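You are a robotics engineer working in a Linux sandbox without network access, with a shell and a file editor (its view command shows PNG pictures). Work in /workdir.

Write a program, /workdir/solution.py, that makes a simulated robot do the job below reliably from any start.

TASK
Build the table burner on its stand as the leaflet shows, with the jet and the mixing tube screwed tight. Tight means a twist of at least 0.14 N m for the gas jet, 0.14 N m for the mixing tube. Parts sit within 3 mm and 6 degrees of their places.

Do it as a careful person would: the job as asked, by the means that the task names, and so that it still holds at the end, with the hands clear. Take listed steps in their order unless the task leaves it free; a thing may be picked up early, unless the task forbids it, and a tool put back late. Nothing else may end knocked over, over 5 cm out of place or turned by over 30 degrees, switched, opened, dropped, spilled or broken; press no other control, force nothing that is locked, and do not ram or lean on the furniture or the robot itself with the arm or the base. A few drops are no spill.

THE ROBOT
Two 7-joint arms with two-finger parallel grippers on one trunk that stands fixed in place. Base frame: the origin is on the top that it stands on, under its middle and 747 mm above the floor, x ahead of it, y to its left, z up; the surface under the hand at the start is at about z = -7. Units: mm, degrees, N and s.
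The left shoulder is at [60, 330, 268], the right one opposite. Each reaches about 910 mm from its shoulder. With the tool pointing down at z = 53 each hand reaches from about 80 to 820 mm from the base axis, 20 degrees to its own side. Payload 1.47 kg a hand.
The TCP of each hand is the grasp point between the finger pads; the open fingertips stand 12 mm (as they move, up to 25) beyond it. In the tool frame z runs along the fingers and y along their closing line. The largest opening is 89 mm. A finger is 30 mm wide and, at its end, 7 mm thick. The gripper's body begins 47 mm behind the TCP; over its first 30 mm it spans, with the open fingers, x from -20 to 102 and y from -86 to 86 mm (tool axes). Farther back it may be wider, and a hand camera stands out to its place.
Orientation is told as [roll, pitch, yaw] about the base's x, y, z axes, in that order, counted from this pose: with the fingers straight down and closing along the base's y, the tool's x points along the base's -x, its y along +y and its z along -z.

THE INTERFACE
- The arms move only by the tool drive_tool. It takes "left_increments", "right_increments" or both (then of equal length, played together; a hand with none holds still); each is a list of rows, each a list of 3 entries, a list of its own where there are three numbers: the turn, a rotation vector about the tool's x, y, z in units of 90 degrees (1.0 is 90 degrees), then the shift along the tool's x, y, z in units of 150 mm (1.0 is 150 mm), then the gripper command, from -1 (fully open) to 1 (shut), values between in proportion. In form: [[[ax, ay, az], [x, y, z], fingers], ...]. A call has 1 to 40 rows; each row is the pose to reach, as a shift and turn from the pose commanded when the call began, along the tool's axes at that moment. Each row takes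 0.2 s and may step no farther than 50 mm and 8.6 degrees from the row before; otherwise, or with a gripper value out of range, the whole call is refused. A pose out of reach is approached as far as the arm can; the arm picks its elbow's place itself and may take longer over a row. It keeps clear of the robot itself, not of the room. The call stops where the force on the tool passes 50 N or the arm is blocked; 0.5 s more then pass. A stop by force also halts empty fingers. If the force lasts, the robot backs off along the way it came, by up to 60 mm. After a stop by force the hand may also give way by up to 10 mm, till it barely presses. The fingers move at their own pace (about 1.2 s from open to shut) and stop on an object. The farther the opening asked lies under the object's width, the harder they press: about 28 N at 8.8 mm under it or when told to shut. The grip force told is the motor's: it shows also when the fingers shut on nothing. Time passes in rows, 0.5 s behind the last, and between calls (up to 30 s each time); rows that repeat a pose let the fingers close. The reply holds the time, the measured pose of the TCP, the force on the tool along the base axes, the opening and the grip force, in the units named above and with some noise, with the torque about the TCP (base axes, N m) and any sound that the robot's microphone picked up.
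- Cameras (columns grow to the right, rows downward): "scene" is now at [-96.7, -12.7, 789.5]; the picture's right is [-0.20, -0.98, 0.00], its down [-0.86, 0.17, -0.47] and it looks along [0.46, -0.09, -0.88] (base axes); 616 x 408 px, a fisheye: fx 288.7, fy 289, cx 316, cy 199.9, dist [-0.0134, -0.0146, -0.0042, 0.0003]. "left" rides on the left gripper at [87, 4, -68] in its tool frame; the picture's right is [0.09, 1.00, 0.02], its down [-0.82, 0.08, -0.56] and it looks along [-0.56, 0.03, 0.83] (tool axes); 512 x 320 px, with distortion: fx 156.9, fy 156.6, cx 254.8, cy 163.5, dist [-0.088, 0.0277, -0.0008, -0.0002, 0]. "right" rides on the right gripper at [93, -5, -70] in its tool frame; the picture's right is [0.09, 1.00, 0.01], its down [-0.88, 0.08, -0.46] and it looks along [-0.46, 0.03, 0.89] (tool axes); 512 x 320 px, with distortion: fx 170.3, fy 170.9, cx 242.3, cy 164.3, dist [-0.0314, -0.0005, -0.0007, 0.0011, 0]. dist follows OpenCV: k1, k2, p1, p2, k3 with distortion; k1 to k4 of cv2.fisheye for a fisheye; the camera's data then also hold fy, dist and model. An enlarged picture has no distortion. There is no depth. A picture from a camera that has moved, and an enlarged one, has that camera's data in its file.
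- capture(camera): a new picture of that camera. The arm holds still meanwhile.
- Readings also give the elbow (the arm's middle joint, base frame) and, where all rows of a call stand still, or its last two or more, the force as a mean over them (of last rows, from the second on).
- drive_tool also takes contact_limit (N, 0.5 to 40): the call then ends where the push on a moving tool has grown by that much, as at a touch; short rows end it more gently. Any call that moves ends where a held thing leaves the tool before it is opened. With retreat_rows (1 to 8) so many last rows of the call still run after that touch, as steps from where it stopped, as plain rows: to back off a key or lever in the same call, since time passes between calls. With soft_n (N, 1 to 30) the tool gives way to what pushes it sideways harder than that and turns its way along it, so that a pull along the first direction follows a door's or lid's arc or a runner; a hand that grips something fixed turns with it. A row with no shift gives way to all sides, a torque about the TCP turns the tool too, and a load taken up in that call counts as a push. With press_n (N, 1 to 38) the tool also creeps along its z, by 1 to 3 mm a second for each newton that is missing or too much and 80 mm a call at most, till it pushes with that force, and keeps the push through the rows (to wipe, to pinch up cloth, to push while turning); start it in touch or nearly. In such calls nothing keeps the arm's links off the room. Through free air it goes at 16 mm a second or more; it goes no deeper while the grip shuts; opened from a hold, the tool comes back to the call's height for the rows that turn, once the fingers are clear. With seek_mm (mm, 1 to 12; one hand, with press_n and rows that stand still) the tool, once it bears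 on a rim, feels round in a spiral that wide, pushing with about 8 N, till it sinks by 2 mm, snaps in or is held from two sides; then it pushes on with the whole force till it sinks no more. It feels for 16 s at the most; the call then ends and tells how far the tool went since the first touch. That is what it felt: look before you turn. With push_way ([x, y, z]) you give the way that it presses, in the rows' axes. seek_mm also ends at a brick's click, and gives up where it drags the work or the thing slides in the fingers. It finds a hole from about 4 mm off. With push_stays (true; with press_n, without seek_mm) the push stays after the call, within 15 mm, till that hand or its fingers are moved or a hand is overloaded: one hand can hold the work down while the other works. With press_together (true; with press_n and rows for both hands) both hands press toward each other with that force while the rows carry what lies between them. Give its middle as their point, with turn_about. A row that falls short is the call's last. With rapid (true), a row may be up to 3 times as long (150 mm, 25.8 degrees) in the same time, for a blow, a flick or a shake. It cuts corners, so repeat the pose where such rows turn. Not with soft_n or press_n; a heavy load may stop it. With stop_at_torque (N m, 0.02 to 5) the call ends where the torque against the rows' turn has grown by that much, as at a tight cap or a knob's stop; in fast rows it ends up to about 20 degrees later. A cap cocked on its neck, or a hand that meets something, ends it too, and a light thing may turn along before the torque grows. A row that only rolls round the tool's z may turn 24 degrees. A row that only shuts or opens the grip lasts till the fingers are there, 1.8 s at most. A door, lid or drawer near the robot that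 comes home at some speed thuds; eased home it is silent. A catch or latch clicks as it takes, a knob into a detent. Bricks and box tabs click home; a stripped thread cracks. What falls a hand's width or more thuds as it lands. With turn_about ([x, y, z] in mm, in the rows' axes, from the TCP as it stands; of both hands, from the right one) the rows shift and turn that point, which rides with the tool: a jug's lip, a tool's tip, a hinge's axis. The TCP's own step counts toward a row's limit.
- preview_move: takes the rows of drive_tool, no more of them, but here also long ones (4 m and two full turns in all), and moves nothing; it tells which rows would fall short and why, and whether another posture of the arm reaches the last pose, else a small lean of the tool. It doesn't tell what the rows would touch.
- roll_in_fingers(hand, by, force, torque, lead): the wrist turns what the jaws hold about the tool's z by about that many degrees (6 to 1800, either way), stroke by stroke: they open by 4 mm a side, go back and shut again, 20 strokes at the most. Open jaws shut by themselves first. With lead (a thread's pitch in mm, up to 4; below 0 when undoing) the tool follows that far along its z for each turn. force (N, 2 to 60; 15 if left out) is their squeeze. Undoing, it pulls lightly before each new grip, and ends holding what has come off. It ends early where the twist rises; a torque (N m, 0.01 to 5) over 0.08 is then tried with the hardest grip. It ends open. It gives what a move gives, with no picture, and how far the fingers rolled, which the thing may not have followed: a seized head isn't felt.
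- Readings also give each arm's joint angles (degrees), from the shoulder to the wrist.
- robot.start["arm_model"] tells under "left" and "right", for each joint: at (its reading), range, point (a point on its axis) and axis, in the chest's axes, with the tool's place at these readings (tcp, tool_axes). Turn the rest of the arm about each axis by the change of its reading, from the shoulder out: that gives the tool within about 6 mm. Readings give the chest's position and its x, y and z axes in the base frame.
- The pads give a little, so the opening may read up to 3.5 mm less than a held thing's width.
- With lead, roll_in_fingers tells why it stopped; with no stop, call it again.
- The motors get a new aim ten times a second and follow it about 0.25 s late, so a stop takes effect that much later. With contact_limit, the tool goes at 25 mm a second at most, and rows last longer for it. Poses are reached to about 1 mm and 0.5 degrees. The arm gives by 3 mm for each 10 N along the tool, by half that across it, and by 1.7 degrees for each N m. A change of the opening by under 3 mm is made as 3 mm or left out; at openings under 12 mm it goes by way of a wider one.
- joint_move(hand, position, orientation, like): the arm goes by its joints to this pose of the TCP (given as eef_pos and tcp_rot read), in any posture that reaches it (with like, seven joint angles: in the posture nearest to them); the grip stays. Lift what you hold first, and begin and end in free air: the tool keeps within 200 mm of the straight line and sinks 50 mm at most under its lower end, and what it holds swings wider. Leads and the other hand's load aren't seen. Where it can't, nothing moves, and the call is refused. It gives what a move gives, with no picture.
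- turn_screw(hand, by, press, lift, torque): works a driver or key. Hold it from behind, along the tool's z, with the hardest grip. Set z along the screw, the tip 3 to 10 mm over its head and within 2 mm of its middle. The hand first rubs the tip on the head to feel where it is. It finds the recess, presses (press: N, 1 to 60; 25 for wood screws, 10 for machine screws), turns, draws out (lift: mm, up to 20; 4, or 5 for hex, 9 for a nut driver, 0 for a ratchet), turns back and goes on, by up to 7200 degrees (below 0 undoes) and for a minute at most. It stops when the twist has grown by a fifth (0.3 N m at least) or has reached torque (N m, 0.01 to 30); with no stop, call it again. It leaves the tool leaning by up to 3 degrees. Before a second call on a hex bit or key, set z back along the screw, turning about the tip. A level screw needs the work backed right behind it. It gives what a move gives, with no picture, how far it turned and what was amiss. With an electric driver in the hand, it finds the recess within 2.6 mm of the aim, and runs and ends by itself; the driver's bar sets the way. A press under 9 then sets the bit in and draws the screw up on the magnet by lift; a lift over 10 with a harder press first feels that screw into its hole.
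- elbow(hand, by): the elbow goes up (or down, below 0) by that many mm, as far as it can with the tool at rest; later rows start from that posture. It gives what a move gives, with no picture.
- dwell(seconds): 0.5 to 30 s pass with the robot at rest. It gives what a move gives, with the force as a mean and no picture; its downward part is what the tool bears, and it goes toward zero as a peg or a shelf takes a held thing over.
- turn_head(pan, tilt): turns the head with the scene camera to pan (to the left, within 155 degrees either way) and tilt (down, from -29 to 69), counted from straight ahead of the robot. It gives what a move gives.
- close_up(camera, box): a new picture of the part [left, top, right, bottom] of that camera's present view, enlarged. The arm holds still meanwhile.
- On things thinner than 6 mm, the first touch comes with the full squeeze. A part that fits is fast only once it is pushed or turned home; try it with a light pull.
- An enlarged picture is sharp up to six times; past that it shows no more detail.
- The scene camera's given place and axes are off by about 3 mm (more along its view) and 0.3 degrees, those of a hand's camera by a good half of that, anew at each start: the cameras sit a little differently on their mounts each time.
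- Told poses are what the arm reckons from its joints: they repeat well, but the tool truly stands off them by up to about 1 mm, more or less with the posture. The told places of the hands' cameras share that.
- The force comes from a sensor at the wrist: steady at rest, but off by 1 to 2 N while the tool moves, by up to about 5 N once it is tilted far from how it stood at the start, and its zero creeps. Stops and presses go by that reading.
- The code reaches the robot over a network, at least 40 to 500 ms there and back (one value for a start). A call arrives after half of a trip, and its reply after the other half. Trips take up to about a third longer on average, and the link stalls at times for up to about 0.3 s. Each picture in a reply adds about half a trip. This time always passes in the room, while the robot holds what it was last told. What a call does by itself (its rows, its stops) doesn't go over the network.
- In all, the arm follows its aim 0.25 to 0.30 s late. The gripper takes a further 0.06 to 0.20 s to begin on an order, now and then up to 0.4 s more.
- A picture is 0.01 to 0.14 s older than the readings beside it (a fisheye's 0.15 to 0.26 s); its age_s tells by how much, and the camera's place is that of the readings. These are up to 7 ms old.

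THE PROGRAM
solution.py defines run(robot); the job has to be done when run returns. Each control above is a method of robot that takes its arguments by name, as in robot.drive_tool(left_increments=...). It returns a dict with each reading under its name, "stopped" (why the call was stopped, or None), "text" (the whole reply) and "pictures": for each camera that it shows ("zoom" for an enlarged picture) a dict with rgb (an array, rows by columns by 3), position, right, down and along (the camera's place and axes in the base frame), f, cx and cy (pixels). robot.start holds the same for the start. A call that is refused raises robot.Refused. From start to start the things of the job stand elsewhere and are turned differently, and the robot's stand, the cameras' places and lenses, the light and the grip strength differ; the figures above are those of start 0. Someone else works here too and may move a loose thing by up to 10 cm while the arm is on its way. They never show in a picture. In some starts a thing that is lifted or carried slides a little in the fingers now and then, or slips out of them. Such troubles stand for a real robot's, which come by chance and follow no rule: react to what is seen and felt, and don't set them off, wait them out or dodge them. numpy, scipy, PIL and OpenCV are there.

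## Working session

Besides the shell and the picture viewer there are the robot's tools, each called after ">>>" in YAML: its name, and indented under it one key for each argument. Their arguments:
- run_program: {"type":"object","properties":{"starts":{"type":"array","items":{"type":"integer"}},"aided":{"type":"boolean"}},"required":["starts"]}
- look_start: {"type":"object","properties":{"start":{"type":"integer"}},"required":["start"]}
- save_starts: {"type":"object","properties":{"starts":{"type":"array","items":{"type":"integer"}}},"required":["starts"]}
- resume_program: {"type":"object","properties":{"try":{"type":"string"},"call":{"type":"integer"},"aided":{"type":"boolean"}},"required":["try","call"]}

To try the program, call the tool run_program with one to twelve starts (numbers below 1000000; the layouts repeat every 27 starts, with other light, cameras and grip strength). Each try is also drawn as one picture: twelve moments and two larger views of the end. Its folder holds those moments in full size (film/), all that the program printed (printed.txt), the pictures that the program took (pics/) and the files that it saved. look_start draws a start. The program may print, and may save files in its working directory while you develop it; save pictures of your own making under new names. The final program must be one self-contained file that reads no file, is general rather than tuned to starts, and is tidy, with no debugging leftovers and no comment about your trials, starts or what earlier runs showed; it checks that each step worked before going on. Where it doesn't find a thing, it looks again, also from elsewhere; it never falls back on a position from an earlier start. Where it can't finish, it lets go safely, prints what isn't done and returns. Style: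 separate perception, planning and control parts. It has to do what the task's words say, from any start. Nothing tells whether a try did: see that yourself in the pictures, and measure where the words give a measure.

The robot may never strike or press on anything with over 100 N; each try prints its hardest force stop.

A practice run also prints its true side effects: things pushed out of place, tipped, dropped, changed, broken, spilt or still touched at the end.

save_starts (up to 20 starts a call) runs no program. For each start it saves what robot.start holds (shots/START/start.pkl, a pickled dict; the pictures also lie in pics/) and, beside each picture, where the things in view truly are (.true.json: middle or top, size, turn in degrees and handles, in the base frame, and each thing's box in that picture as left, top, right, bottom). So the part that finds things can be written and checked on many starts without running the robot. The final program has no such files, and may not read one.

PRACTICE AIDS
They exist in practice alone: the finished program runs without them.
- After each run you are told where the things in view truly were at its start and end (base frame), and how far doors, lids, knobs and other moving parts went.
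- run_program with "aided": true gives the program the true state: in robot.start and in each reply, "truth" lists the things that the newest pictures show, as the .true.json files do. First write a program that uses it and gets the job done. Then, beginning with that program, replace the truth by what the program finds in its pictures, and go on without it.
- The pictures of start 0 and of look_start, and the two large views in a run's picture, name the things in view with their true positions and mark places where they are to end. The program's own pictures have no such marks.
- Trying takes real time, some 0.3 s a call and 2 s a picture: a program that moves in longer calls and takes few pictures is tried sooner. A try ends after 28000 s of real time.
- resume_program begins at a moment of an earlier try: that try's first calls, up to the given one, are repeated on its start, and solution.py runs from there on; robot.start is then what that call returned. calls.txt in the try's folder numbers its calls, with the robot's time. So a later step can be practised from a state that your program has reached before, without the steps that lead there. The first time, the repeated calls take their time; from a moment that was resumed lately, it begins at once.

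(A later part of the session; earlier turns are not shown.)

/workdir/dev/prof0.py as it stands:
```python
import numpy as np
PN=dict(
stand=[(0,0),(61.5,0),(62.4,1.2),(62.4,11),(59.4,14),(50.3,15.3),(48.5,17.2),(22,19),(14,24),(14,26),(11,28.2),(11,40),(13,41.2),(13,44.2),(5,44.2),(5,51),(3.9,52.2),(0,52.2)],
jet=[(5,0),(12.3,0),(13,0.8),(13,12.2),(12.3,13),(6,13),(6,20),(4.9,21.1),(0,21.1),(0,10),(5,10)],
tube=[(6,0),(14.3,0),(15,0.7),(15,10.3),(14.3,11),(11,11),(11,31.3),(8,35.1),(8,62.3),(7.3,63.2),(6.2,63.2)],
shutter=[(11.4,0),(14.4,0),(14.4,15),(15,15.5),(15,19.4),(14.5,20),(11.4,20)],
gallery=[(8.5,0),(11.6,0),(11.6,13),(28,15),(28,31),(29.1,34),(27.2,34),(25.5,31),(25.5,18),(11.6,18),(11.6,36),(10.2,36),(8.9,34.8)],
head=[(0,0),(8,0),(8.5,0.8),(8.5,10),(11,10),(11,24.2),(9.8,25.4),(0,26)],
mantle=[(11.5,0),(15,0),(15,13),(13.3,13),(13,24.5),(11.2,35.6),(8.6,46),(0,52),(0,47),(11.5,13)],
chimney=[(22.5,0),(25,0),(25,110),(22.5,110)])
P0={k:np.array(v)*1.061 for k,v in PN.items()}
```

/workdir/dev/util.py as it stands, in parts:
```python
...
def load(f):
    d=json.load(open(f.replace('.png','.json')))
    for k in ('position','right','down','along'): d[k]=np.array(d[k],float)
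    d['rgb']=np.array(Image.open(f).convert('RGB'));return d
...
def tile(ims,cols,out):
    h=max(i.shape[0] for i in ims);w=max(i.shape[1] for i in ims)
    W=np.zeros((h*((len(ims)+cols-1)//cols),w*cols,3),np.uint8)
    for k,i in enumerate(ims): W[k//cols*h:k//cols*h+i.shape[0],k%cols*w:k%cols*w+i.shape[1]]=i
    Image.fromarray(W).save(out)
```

```bash
cd /workdir && ls && wc -l dev/*.py && cat dev/base.py dev/kin.py
```

```text
dev
pics
runs
shots
show.py
show2.py
solution.py
start0
   65 dev/base.py
   56 dev/fitprof.py
   24 dev/kin.py
   11 dev/mont.py
   11 dev/prof0.py
   64 dev/sor.py
   15 dev/t1.py
   26 dev/util.py
  272 total
import math, time, pickle
import numpy as np, cv2
from scipy.spatial.transform import Rotation as Rot
R0=np.array([[-1.,0,0],[0,1,0],[0,0,-1]])
def rpy2R(rpy): return Rot.from_euler('xyz',rpy,degrees=True).as_matrix()@R0
def R2rpy(R): return Rot.from_matrix(R@R0.T).as_euler('xyz',degrees=True)
def project(pic,P):
    P=np.atleast_2d(np.asarray(P,float))-np.asarray(pic['position'])
    x=P@np.asarray(pic['right']);y=P@np.asarray(pic['down']);z=P@np.asarray(pic['along'])
    a,b=x/z,y/z
    d=pic.get('dist');m=pic.get('model')
    if d is not None and m=='fisheye':
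        r=np.hypot(a,b)+1e-12;t=np.arctan(r);td=t*(1+d[0]*t**2+d[1]*t**4+d[2]*t**6+d[3]*t**8);a,b=a*td/r,b*td/r
    elif d is not None:
        r2=a*a+b*b;k=1+d[0]*r2+d[1]*r2**2+d[4]*r2**3
        a,b=a*k+2*d[2]*a*b+d[3]*(r2+2*a*a),b*k+d[2]*(r2+2*b*b)+2*d[3]*a*b
    return np.c_[pic['cx']+pic['f']*a,pic['cy']+pic.get('fy',pic['f'])*b]
class Arm:
    def __init__(s,robot,side):
        s.r=robot;s.side=side;s.g=-1;s.upd(robot.start)
    def upd(s,rep):
        s.rep=rep;s.p=np.array(rep[s.side+'_eef_pos']);s.R=rpy2R(rep[s.side+'_tcp_rot'])
    def move(s,p,R=None,g=None,step=45,astep=8,hold=0,**kw):
        R=s.R if R is None else R
        if g is not None: s.g=g
        d=s.R.T@(np.asarray(p,float)-s.p);w=Rot.from_matrix(s.R.T@R).as_rotvec(degrees=True)
        n=max(1,math.ceil(np.linalg.norm(d)/step),math.ceil(np.linalg.norm(w)/astep))
        rows=[[list(map(float,w*k/n/90)),list(map(float,d*k/n/150)),s.g] for k in range(1,n+1)]
        rows+=[rows[-1]]*hold
        rep=s.r.drive_tool(**{s.side+'_increments':rows},**kw);s.upd(rep);return rep
def cam_in_tool(robot,side):
    pic=robot.start['pictures'][side];p=np.array(robot.start[side+'_eef_pos']);R=rpy2R(robot.start[side+'_tcp_rot'])
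    return R.T@(pic['position']-p), R.T@np.c_[pic['right'],pic['down'],pic['along']], pic
def present(arm):
    t,C,pic=arm.cam
    d=dict(pic);d['position']=arm.p+arm.R@t;A=arm.R@C;d['right'],d['down'],d['along']=A.T
    return d
def zoom(robot,cam,pic,P,rad):
    c=project(pic,P)[0]
    h=rad*pic['f']/np.dot(np.array(P)-pic['position'],pic['along'])
    H,W=pic['rgb'].shape[:2]
    box=[c[0]-h,c[1]-h,c[0]+h,c[1]+h]
    box=[int(max(0,box[0])),int(max(0,box[1])),int(min(W,box[2])),int(min(H,box[3]))]
    r=robot.close_up(camera=cam,box=box)
    z=r['pictures']['zoom']

    return z
def short(r,side):
    return f"t={r['time']} p={r[side+'_eef_pos']} rot={r[side+'_tcp_rot']} F={r[side+'_ft_force']} T={r[side+'_torque']} w={r[side+'_grip_width']} gf={r[side+'_grasp_force']} stop={r['stopped']}"
def gcmd(w): return float(np.clip(1-2*w/89,-1,1))
def preview(A,poses):
    rows=[]
    for p,R in poses:
        d=A.R.T@(np.asarray(p,float)-A.p);w=Rot.from_matrix(A.R.T@R).as_rotvec(degrees=True)
        rows.append([list(map(float,w/90)),list(map(float,d/150)),A.g])
    t=time.time()
    r=A.r.preview_move(**{A.side+'_increments':rows})
    return r,time.time()-t
def ext(w): return 25.0-55+math.sqrt(55**2-(w/2-9)**2)
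def tail(r): return r['text'].split('head pan')[1].split('\n',1)[-1] if 'head pan' in r['text'] else r['text']
def tr(r,*ns): return [(t['name'],t['centre'],t['yaw'],t['tilt'],t['foot_top_z']) for t in r.get('truth',[]) if any(n in t['name'] for n in ns)]
def pr(l,r,side='left'): print(l,short(r,side).replace('the force on the tool changed by as much as was asked; the commanded pose now lies on the row\'s line, as far along as the tool got','TOUCH'))
def fine(A,p,R=R0,**k):
    A.move(p,R,hold=3,**k)
    return A.move(p,R,hold=3)
class Chain:
    """Kinematics of one arm in the base frame; all methods work on batches of postures (degrees)."""

    def __init__(self, start, side):
        model = start["arm_model"][side]
        chest = np.array(start["chest position"])
        self.zero = np.array(model["at"])
        self.low, self.high = np.array(model["range"]).T
        self.points = np.array(model["point"] + [model["tcp"]]) + chest
        self.axes = np.array(model["axis"]);self.axes/=np.linalg.norm(self.axes,axis=1)[:,None]
        self.tool = Rot.from_matrix(np.array(model["tool_axes"]).T).as_matrix()
        self.shoulder = self.points[0]

    def forward(self, postures):
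        angles = np.radians(np.atleast_2d(postures) - self.zero)
        turn = np.tile(np.eye(3), (len(angles), 1, 1))
        points, axes = [np.tile(self.shoulder, (len(angles), 1))], []
        for k, axis in enumerate(self.axes):
            axes.append(turn @ axis)
            cross = np.cross(np.eye(3), axis)
            angle = angles[:, k, None, None]
            turn = turn @ (np.eye(3) + np.sin(angle) * cross + (1 - np.cos(angle)) * (cross @ cross))
            points.append(points[-1] + turn @ (self.points[k + 1] - self.points[k]))
        return np.stack(points, 1), np.stack(axes, 1), turn @ self.tool
```

```bash
cd /workdir && cat dev/sor.py dev/fitprof.py dev/util.py dev/mont.py
```

```text
import numpy as np, cv2
from scipy.spatial.transform import Rotation as Rot
def unit(v): 
    v=np.asarray(v,float);return v/np.linalg.norm(v,axis=-1,keepdims=True)
class View:
    def __init__(s,pic):
        s.rgb=pic['rgb'];s.c=np.array(pic['position'],float)
        s.A=Rot.from_matrix(np.c_[pic['right'],pic['down'],pic['along']]).as_matrix()
        s.f=pic['f'];s.pp=np.array([pic['cx'],pic['cy']]);s.h,s.w=s.rgb.shape[:2]
        g=cv2.GaussianBlur(np.log(s.rgb.astype(np.float32)+40),(0,0),0.8)
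        gx=cv2.Scharr(g,-1,1,0)/32;gy=cv2.Scharr(g,-1,0,1)/32
        a=(gx*gx-gy*gy).mean(2);b=2*(gx*gy).mean(2);m2=np.hypot(a,b)+1e-12;m=np.sqrt(m2)
        k=m/(m+0.04)/m2
        s.F=np.dstack([a*k,b*k])
    def project(s,P,c=None,A=None):
        q=(P-(s.c if c is None else c))@(s.A if A is None else A)
        return s.pp+s.f*q[...,:2]/q[...,2:]
def hidden(prof,P,eye):
    D=eye-P;D=unit(D)
    a=prof;b=np.roll(prof,-1,0)
    dr=(b-a)[:,0];dz=(b-a)[:,1];dz=np.where(abs(dz)<1e-3,1e-3,dz)
    k=dr/dz
    r0=a[:,0]+k*(P[:,2:]-a[:,1]);r1=k*D[:,2:]
    A=(D[:,:2]**2).sum(1)[:,None]-r1*r1;B=(P[:,:2]*D[:,:2]).sum(1)[:,None]-r0*r1;C=(P[:,:2]**2).sum(1)[:,None]-r0*r0
    disc=B*B-A*C;root=np.sqrt(np.maximum(disc,0));hit=np.zeros(A.shape,bool)
    for sg in (-1,1):
        t=(-B+sg*root)/(A+1e-15);u=(P[:,2:]+t*D[:,2:]-a[:,1])/dz
        hit|=(disc>=0)&(t>0.3)&(u>=0)&(u<=1)
    return hit.any(1)
def samples(prof,eye,step,glass=False):
    """eye in the local frame, with eye y = 0; returns (i,t,phi,kind)"""
    n=len(prof);out=[]
    for i in range(n):
        p,q,o=prof[i],prof[(i+1)%n],prof[i-1]
        if p[0]>0.1 and unit(q-p)@unit(p-o)<0.94:
            m=int(np.clip(2*np.pi*p[0]/step,12,200));ph=(np.arange(m)+0.5)*2*np.pi/m
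            out.append(np.c_[np.full(m,i),np.zeros(m),ph,np.zeros(m)])
        d=q-p
        if abs(d[1])>1.5 and max(p[0],q[0])>0.1:
            cs=(p[0]+(eye[2]-p[1])*d[0]/d[1])/eye[0]
            if abs(cs)<1:
                m=max(1,int(np.hypot(*d)*eye[0]/np.linalg.norm(eye)/step));t=(np.arange(m)+0.5)/m
                for sg in (-1,1): out.append(np.c_[np.full(m,i),t,np.full(m,sg*np.arccos(cs)),np.ones(m)])
    S=np.concatenate(out)
    if not glass: S=S[~hidden(prof,points(prof,S)[0],eye)]
    return S
def points(prof,S):
    i=S[:,0].astype(int);d=np.roll(prof,-1,0)[i]-prof[i];p=prof[i]+S[:,1:2]*d;c,s=np.cos(S[:,2]),np.sin(S[:,2])
    T=np.where(S[:,3:]>0,np.c_[d[:,0]*c,d[:,0]*s,d[:,1]],np.c_[-s,c,0*c])
    return np.c_[p[:,0]*c,p[:,0]*s,p[:,1]],unit(T)
def frame(o,ax,eye):
    e=eye-o;x=unit(e-ax*(e@ax));return np.c_[x,np.cross(ax,x),ax]
def match(v,uv,nrm,sig):
    K=int(np.ceil(2.5*sig))+1;off=np.arange(-K,K+.1,0.5)
    xy=(uv[:,None]+off[None,:,None]*nrm[:,None]).astype(np.float32)
    F=cv2.remap(v.F,xy[...,0],xy[...,1],cv2.INTER_CUBIC)
    r=F[...,0]*(nrm[:,:1]**2-nrm[:,1:]**2)+F[...,1]*2*nrm[:,:1]*nrm[:,1:]
    m=np.hypot(F[...,0],F[...,1])+1e-9
    a,b,c=r[:,:-2],r[:,1:-1],r[:,2:]
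    pk=(b>a)&(b>=c)&(b>0.7*m[:,1:-1])
    at=off[1:-1]+0.25*(c-a)/np.maximum(2*b-a-c,1e-6)*pk
    w=pk*b*b*np.exp(-.5*(at/sig)**2)
    j=w.argmax(1);k=np.arange(len(j))
    return at[k,j],np.sqrt(w[k,j])
from sor import *
from util import *
from prof0 import P0
import pickle
V=pickle.load(open('../runs/006_start0/views.pkl','rb'))
key={'burner stand':'stand','gas jet':'jet','mixing tube':'tube','air shutter':'shutter','pierced gallery':'gallery','clay burner head':'head','tall mantle':'mantle','glass chimney':'chimney'}
a=np.radians(-64);t=np.radians(98);ax=np.array([np.cos(a)*np.sin(t),np.sin(a)*np.sin(t),np.cos(t)])
Z=np.array([0,0,1.])
pose={'stand':([297.7,18.2,-6.4],Z),'jet':([324,278,4],Z),'tube':(np.array([168,278,6])-33.5*ax,ax),'shutter':([322,223,4],Z),'gallery':([430,190,-7],Z),'head':([285,-149,4],Z),'mantle':([212,-274,4],Z),'chimney':([344,-182,4],Z)}
obs=[(key[v[0]],key[v[0]],v[1],View(v[2])) for v in V]
P='../runs/004_start0/pics/'
for n,f,o,side in [('jet','037',[330,60,231],'right'),('shutter','057',[330,60,223],'right'),('gallery','078',[330,60,211],'right'),('head','118',[330,-60,218],'left'),('chimney','100',[330,-60,141],'left'),
   ('jet','040',0,'left'),('shutter','061',0,'left'),('gallery','081',0,'left'),('head','122',0,'right'),('chimney','103',0,'right')]:
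    if o: pose[n+'H']=(o,Z)
    obs.append((n,n+'H',side,View(load(P+f+'_zoom.png'))))
idx={};x0=[];sd=[]
def add(k,v,s): idx[k]=np.arange(len(x0),len(x0)+len(v));x0.extend(v);sd.extend(s)
for k in pose: add(('pose',k),list(pose[k][0])+[0,0,0],[3,3,3]+[0.05 if k=='tube' or k[-1]=='H' else 1e-4]*3)
for k in P0: add(('prof',k),list(np.ravel(P0[k])),[1e-4 if u==0 else 0.2 for u in np.ravel(P0[k])])
for k in ('left','right'): add(('cam',k),[0]*7,[2]*3+[.004]*3+[1e-5])
for i in range(len(obs)): add(('v',i),[0]*3,[.15]*3)
x0=np.array(x0,float);sd=np.array(sd);x=x0.copy();x[idx['cam','left'][:3]]=[-1.59,1.16,1.21];x[idx['cam','right'][:3]]=[-.17,-.83,.6]
def geom(x,i):
    n,pk,side,v=obs[i];p=x[idx['pose',pk]];c=x[idx['cam',side]]
    return x[idx['prof',n]].reshape(-1,2),p[:3],Rot.from_rotvec(p[3:]).apply(pose[pk][1]),v.c+v.A@c[:3]+x[idx['v',i]],v.A@Rot.from_rotvec(c[3:6]).as_matrix()@np.diag([1,1,1+c[6]])
def proj(x,i,S):
    prof,o,ax,c,A=geom(x,i);M=frame(o,ax,c);Pp,T=points(prof,S);v=obs[i][3]
    uv=v.project(o+Pp@M.T,c,A);return uv,v.project(o+(Pp+.01*T)@M.T,c,A)-uv
for it,sig in enumerate([1.5,1.5,1,1,1,.7,.7,.5,.5,.5,.5,.4,.4,.4,.4,.4,.35,.35,.35,.25,.25,.25]):
    s2=sd.copy()
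    if it<13:
        for k in P0: s2[idx['prof',k]]=1e-4
    H=np.diag(1/s2**2);g=(x0-x)/s2**2;sc=[]
    for i,(n,pk,side,v) in enumerate(obs):
        prof,o,ax,c,A=geom(x,i);M=frame(o,ax,c);S=samples(prof,(c-o)@M,1.5,n=='chimney')
        uv,T=proj(x,i,S);nrm=unit(T[:,::-1]*[1,-1]);mm=np.linalg.norm(c-o)/v.f
        d,w=match(v,uv,nrm,max(sig/mm,1));sc.append(w.mean())
        ii=np.concatenate([idx['pose',pk],idx['prof',n],idx['cam',side],idx['v',i]]);J=[]
        for j in ii:
            y=x.copy();y[j]+=1e-4;J.append(((proj(y,i,S)[0]-uv)*nrm).sum(1)/1e-4)
        J=np.array(J).T*mm;W=w*w/(sig*1.5)**2
        H[np.ix_(ii,ii)]+=J.T@(J*W[:,None]);g[ii]+=J.T@(W*d*mm)
    x+=np.linalg.solve(H,g)
np.set_printoptions(precision=2,suppress=True,linewidth=200)
print(np.array(sc))
for k in idx:
    if k[0]=='prof': print(k[1],'=',[tuple(round(float(u)/1.061,1) for u in p) for p in x[idx[k]].reshape(-1,2)])
    elif k[0]!='v': print(k,x[idx[k]][:3],np.degrees(x[idx[k]][3:]))
print('view sd',np.array([x[idx['v',i]] for i in range(len(obs))]).std(0))
ims=[]
for i in [6,7,15,17,19,25,31,56,37,43,49,58]:
    n,pk,side,v=obs[i];prof,o,ax,c,A=geom(x,i);S=samples(prof,(c-o)@frame(o,ax,c),2,n=='chimney');uv,T=proj(x,i,S)
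    im=cv2.resize((255*(v.rgb/255.)**.7).astype(np.uint8),None,fx=1.5,fy=1.5,interpolation=cv2.INTER_CUBIC)
    for p in (uv+.5)*1.5-.5: cv2.circle(im,(int(round(p[0])),int(round(p[1]))),1,(0,255,0),-1)
    ims.append(im[::-1,::-1][:,130:640])
tile(ims,4,'../pics/a.png')
import json, numpy as np, cv2
from PIL import Image
def load(f):
    d=json.load(open(f.replace('.png','.json')))
    for k in ('position','right','down','along'): d[k]=np.array(d[k],float)
    d['rgb']=np.array(Image.open(f).convert('RGB'));return d
def rect(pic,o,ax,rr,z0,z1,k=10,gain=1.0):
    from base import project
    o=np.array(o,float);ax=np.array(ax,float)
    u=np.cross(ax,o-pic['position']);u/=np.linalg.norm(u)
    r=np.arange(-rr,rr,1/k);z=np.arange(z1,z0,-1/k)
    P=o+r[None,:,None]*u+z[:,None,None]*ax
    uv=project(pic,P.reshape(-1,3)).reshape(len(z),len(r),2).astype(np.float32)
    im=cv2.remap(pic['rgb'],uv[...,0],uv[...,1],cv2.INTER_CUBIC)
    im=(255*(im/255.)**(1/gain)).astype(np.uint8)
    ov=im.copy()
    for a in range(-int(rr//5)*5,int(rr),5):
        x=int((a+rr)*k);cv2.line(ov,(x,0),(x,im.shape[0]),(0,255,255),1);cv2.putText(im,str(a),(x+1,10),0,0.35,(255,255,0));cv2.putText(ov,str(a),(x+1,10),0,0.35,(255,255,0))
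    for a in range(int(z0//5)*5,int(z1),5):
        y=int((z1-a)*k);cv2.line(ov,(0,y),(im.shape[1],y),(0,255,255),1);cv2.putText(im,str(a),(1,y-1),0,0.35,(255,255,0));cv2.putText(ov,str(a),(1,y-1),0,0.35,(255,255,0))
    return cv2.addWeighted(im,0.8,ov,0.2,0)
def tile(ims,cols,out):
    h=max(i.shape[0] for i in ims);w=max(i.shape[1] for i in ims)
    W=np.zeros((h*((len(ims)+cols-1)//cols),w*cols,3),np.uint8)
    for k,i in enumerate(ims): W[k//cols*h:k//cols*h+i.shape[0],k%cols*w:k%cols*w+i.shape[1]]=i
    Image.fromarray(W).save(out)
import sys
from PIL import Image, ImageDraw
out=sys.argv[1];cols=int(sys.argv[2]);w=int(sys.argv[3]);fs=sys.argv[4:]
ims=[Image.open(f).convert('RGB') for f in fs]
ims=[i.resize((w,int(i.height*w/i.width)),Image.LANCZOS) for i in ims]
h=max(i.height for i in ims)
W=Image.new('RGB',(cols*w,h*((len(ims)+cols-1)//cols)))
for k,i in enumerate(ims):
    ImageDraw.Draw(i).text((3,3),'/'.join(fs[k].replace('/pics','').split('/')[-2:]),fill=(255,255,0))
    W.paste(i,((k%cols)*w,(k//cols)*h))
W.save(out)
```

View /workdir/start0/pics/000_scene.png

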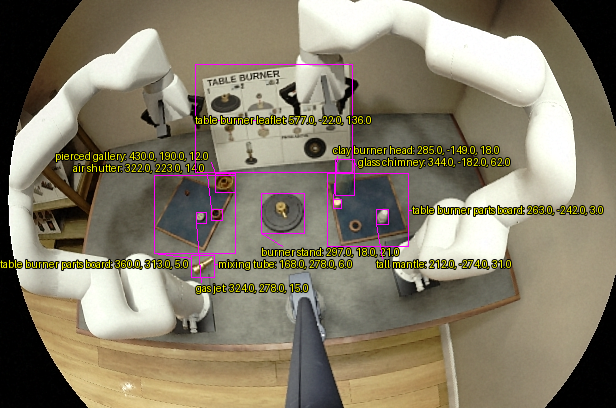

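```bash
cd /workdir && tail -45 solution.py; python3 - <<'E'
import pickle,numpy as np
s=pickle.load(open('runs/011_start13/survey.pkl','rb'))
print(s.keys())
for z in s['z4']: print({k:(v if k!='rgb' else v.shape) for k,v in z.items()})
for t in s['truth']: print(t)
print(s['start']['arm_model'])
from PIL import Image
Image.fromarray(np.hstack([z['rgb'] for z in s['z4']])).save('pics/a.png')
E
```

```text
    r=A.r.preview_move(**{A.side+'_increments':rows})
    return r,time.time()-t
def ext(w): return 25.0-55+math.sqrt(55**2-(w/2-9)**2)
def tail(r): return r['text'].split('head pan')[1].split('\n',1)[-1] if 'head pan' in r['text'] else r['text']
def tr(r,*ns): return [(t['name'],t['centre'],t['yaw'],t['tilt'],t['foot_top_z']) for t in r.get('truth',[]) if any(n in t['name'] for n in ns)]
def pr(l,r,side='left'): print(l,short(r,side).replace('the force on the tool changed by as much as was asked; the commanded pose now lies on the row\'s line, as far along as the tool got','TOUCH'))
def fine(A,p,R=R0,**k):
    A.move(p,R,hold=3,**k)
    return A.move(p,R,hold=3)
class Chain:
    """Kinematics of one arm in the base frame; all methods work on batches of postures (degrees)."""

    def __init__(self, start, side):
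        model = start["arm_model"][side]
        chest = np.array(start["chest position"])
        self.zero = np.array(model["at"])
        self.low, self.high = np.array(model["range"]).T
        self.points = np.array(model["point"] + [model["tcp"]]) + chest
        self.axes = np.array(model["axis"]);self.axes/=np.linalg.norm(self.axes,axis=1)[:,None]
        self.tool = Rot.from_matrix(np.array(model["tool_axes"]).T).as_matrix()
        self.shoulder = self.points[0]

    def forward(self, postures):
        angles = np.radians(np.atleast_2d(postures) - self.zero)
        turn = np.tile(np.eye(3), (len(angles), 1, 1))
        points, axes = [np.tile(self.shoulder, (len(angles), 1))], []
        for k, axis in enumerate(self.axes):
            axes.append(turn @ axis)
            cross = np.cross(np.eye(3), axis)
            angle = angles[:, k, None, None]
            turn = turn @ (np.eye(3) + np.sin(angle) * cross + (1 - np.cos(angle)) * (cross @ cross))
            points.append(points[-1] + turn @ (self.points[k + 1] - self.points[k]))
        return np.stack(points, 1), np.stack(axes, 1), turn @ self.tool
def run(robot):
    out={'start':robot.start,'truth':list(robot.start['truth'])}
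    for side in ('left','right'):
        ch=Chain(robot.start,side);q=[35,-50,-42,128,-30,95,robot.start[side+'_joint angles'][6]];P,A,R=ch.forward(q)
        r=robot.joint_move(hand=side,position=P[0,-1].tolist(),orientation=R2rpy(R[0]).tolist(),like=q)
        out[side]=r
    robot.turn_head(pan=0,tilt=62)
    r=robot.capture(camera='scene');pic=r['pictures']['scene'];out['full']=pic;out['truth']+=r['truth']
    out['z4']=[]
    c=project(pic,[330,0,0])[0]
    for dx in (-110,0,110): out['z4'].append(robot.close_up(camera='scene',box=[int(c[0]+dx-84),int(c[1]-84),int(c[0]+dx+84),int(c[1]+84)])['pictures']['zoom'])
    pickle.dump(out,open('survey.pkl','wb'))
dict_keys(['start', 'truth', 'left', 'right', 'full', 'z4'])
{'position': array([-9.570e+01,  1.000e-01,  7.893e+02]), 'right': array([ 0.002, -1.   ,  0.   ]), 'down': array([-0.8828, -0.0017, -0.4697]), 'along': array([ 0.4697,  0.0009, -0.8828]), 'f': 883.8, 'cx': 692.6, 'cy': 317.7, 'age_s': 0.222, 'rgb': (616, 616, 3)}
{'position': array([-9.570e+01,  1.000e-01,  7.893e+02]), 'right': array([ 0.002, -1.   ,  0.   ]), 'down': array([-0.8828, -0.0017, -0.4697]), 'along': array([ 0.4697,  0.0009, -0.8828]), 'f': 1056.1, 'cx': 309.8, 'cy': 318.1, 'age_s': 0.215, 'rgb': (616, 616, 3)}
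{'position': array([-9.570e+01,  1.000e-01,  7.893e+02]), 'right': array([ 0.002, -1.   ,  0.   ]), 'down': array([-0.8828, -0.0017, -0.4697]), 'along': array([ 0.4697,  0.0009, -0.8828]), 'f': 887.4, 'cx': -74.4, 'cy': 317.9, 'age_s': 0.217, 'rgb': (616, 616, 3)}
{'name': 'burner stand', 'centre': [322.0, 26.0, 19.0], 'size': [118.0, 118.0, 49.0], 'yaw': -87.0, 'tilt': 0, 'foot_top_z': [-6.0, 44.0]}
{'name': 'air shutter', 'centre': [360.0, 265.0, 13.0], 'size': [28.0, 28.0, 19.0], 'yaw': 59.0, 'tilt': 0, 'foot_top_z': [4.0, 23.0]}
{'name': 'pierced gallery', 'centre': [459.0, 267.0, 14.0], 'size': [55.0, 55.0, 34.0], 'yaw': 117.0, 'tilt': 45, 'foot_top_z': [-25.0, 53.0]}
{'name': 'clay burner head', 'centre': [199.0, -133.0, 4.0], 'size': [21.0, 21.0, 25.0], 'yaw': -88.0, 'tilt': 90, 'foot_top_z': [-10.0, 19.0]}
{'name': 'tall mantle', 'centre': [366.0, -232.0, 28.0], 'size': [28.0, 28.0, 49.0], 'yaw': -130.0, 'tilt': 0, 'foot_top_z': [4.0, 53.0]}
{'name': 'glass chimney', 'centre': [337.0, -143.0, 56.0], 'size': [47.0, 47.0, 104.0], 'yaw': 47.0, 'tilt': 0, 'foot_top_z': [4.0, 108.0]}
{'name': 'gas jet', 'centre': [305.0, 255.0, 14.0], 'size': [25.0, 25.0, 20.0], 'yaw': 141.0, 'tilt': 0, 'foot_top_z': [4.0, 24.0]}
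{'name': 'mixing tube', 'centre': [369.0, 427.0, 6.0], 'size': [28.0, 28.0, 60.0], 'yaw': -138.0, 'tilt': 98, 'foot_top_z': [-14.0, 25.0]}
{'name': 'table burner leaflet', 'centre': [611.0, 3.0, 138.0], 'size': [454.0, 208.0, 287.0], 'yaw': -91.0, 'tilt': 0, 'foot_top_z': [-6.0, 281.0]}
{'name': 'table burner parts board', 'centre': [332.0, -177.0, 3.0], 'size': [190.0, 190.0, 17.0], 'yaw': -88.0, 'tilt': 0, 'foot_top_z': [-6.0, 11.0]}
{'name': 'table burner parts board', 'centre': [341.0, 323.0, 5.0], 'size': [190.0, 190.0, 21.0], 'yaw': -93.0, 'tilt': 0, 'foot_top_z': [-6.0, 15.0]}
{'name': 'burner stand', 'centre': [322.0, 26.0, 19.0], 'size': [118.0, 118.0, 49.0], 'yaw': -87.0, 'tilt': 0, 'foot_top_z': [-6.0, 44.0]}
{'name': 'air shutter', 'centre': [360.0, 265.0, 13.0], 'size': [28.0, 28.0, 19.0], 'yaw': 59.0, 'tilt': 0, 'foot_top_z': [4.0, 23.0]}
{'name': 'pierced gallery', 'centre': [459.0, 267.0, 14.0], 'size': [55.0, 55.0, 34.0], 'yaw': 117.0, 'tilt': 45, 'foot_top_z': [-25.0, 53.0]}
{'name': 'clay burner head', 'centre': [199.0, -133.0, 4.0], 'size': [21.0, 21.0, 25.0], 'yaw': -88.0, 'tilt': 90, 'foot_top_z': [-10.0, 19.0]}
{'name': 'tall mantle', 'centre': [366.0, -232.0, 28.0], 'size': [28.0, 28.0, 49.0], 'yaw': -130.0, 'tilt': 0, 'foot_top_z': [4.0, 53.0]}
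{'name': 'glass chimney', 'centre': [337.0, -143.0, 56.0], 'size': [47.0, 47.0, 104.0], 'yaw': 47.0, 'tilt': 0, 'foot_top_z': [4.0, 108.0]}
{'name': 'gas jet', 'centre': [305.0, 255.0, 14.0], 'size': [25.0, 25.0, 20.0], 'yaw': 141.0, 'tilt': 0, 'foot_top_z': [4.0, 24.0]}
{'name': 'mixing tube', 'centre': [369.0, 427.0, 6.0], 'size': [28.0, 28.0, 60.0], 'yaw': -138.0, 'tilt': 98, 'foot_top_z': [-14.0, 25.0]}
{'name': 'table burner parts board', 'centre': [341.0, 323.0, 5.0], 'size': [190.0, 190.0, 21.0], 'yaw': -93.0, 'tilt': 0, 'foot_top_z': [-6.0, 15.0]}
{'name': 'table burner parts board', 'centre': [332.0, -177.0, 3.0], 'size': [190.0, 190.0, 17.0], 'yaw': -88.0, 'tilt': 0, 'foot_top_z': [-6.0, 11.0]}
{'left': {'at': [60.43, -34.82, -34.0, 124.38, -18.67, 85.8, -147.13], 'range': [[-175.0, 175.0], [-116.0, 118.0], [-175.0, 175.0], [-3.0, 181.0], [-175.0, 175.0], [-95.0, 178.0], [-175.0, 175.0]], 'point': [[60.0, 330.0, 0.0], [60.0, 330.0, 0.0], [-22.6, 475.5, 240.6], [20.6, 458.9, 265.4], [325.5, 291.5, 313.7], [325.5, 291.5, 313.7], [389.3, 250.3, 216.7]], 'axis': [[0.0, 0.0, -1.0], [0.8697, 0.4936, 0.0], [0.2818, -0.4966, -0.8209], [0.4945, 0.8084, -0.3193], [-0.8378, 0.5412, 0.0728], [0.5426, 0.84, 0.0], [-0.0003, 0.0002, 1.0]], 'slides': [False, False, False, False, False, False, False], 'tcp': [389.4, 250.2, 66.9], 'tool_axes': [[-1.0, -0.0001, -0.0003], [-0.0001, 1.0, -0.0002], [0.0003, -0.0002, -1.0]]}, 'right': {'at': [50.66, -9.22, -21.37, 116.71, -3.53, 71.95, -149.55], 'range': [[-175.0, 175.0], [-116.0, 118.0], [-175.0, 175.0], [-3.0, 181.0], [-175.0, 175.0], [-95.0, 178.0], [-175.0, 175.0]], 'point': [[60.0, -330.0, 0.0], [60.0, -330.0, 0.0], [30.2, -366.3, 289.2], [75.6, -341.1, 297.1], [378.8, -167.1, 264.3], [378.8, -167.1, 264.3], [444.2, -128.4, 167.3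]], 'axis': [[0.0, 0.0, 1.0], [-0.7734, 0.6339, 0.0], [-0.1016, -0.124, 0.9871], [-0.4922, 0.8685, 0.0584], [0.8179, 0.4844, -0.3104], [-0.5096, 0.8604, -0.0001], [-0.0005, -0.0003, -1.0]], 'slides': [False, False, False, False, False, False, False], 'tcp': [444.1, -128.4, 17.5], 'tool_axes': [[-1.0, -0.0033, 0.0005], [-0.0033, 1.0, -0.0003], [-0.0005, -0.0003, -1.0]]}}
```

View /workdir/pics/a.png

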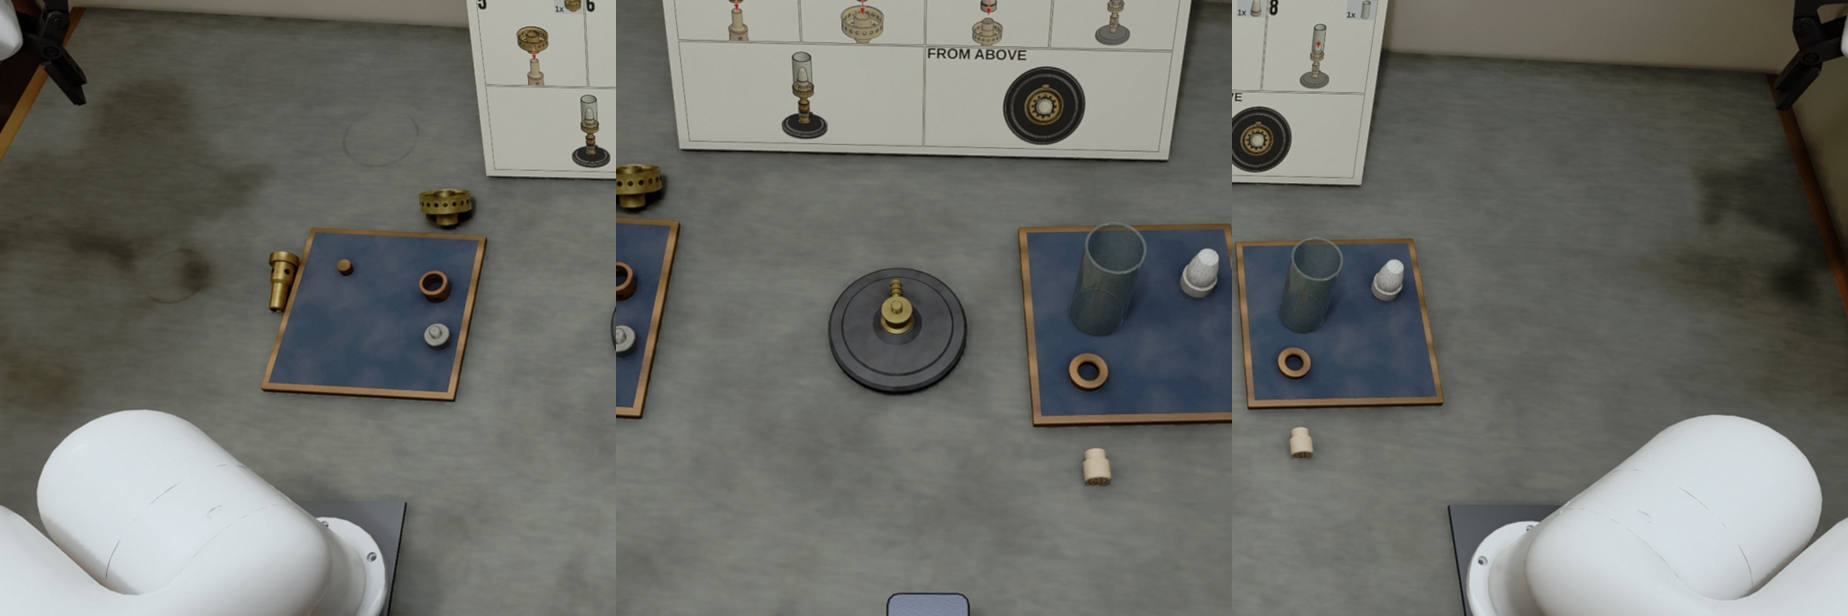

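```bash
cd /workdir && cat > dev/sv.py <<'E'
import pickle,glob,numpy as np
def surveys():
    for f in sorted(glob.glob('/workdir/runs/01[12]_start*/survey.pkl'),key=lambda f:int(f.split('start')[1].split('/')[0])):
        yield int(f.split('start')[1].split('/')[0]),pickle.load(open(f,'rb'))
E
cd dev && python3 - <<'E'
from sv import *
from util import *
import cv2
ims=[]
for n,s in surveys():
    W=np.zeros((250,660,3),np.uint8)
    for z in [s['z4'][i] for i in (0,2,1)]:
        k=400/z['f'];M=np.array([[k,0,330-k*z['cx']],[0,k,125-k*z['cy']]])
        im=cv2.warpAffine(cv2.GaussianBlur(z['rgb'],(0,0),0.8),M,(660,250));m=cv2.warpAffine(np.ones((616,616),np.float32),M,(660,250))>.99
        W[m]=im[m]
    cv2.putText(W,str(n),(300,240),0,0.7,(255,255,0),2)
    ims.append(W[:,70:590])
tile(ims[:20],4,'../pics/a.png')
E
```

```text
(no output)
```

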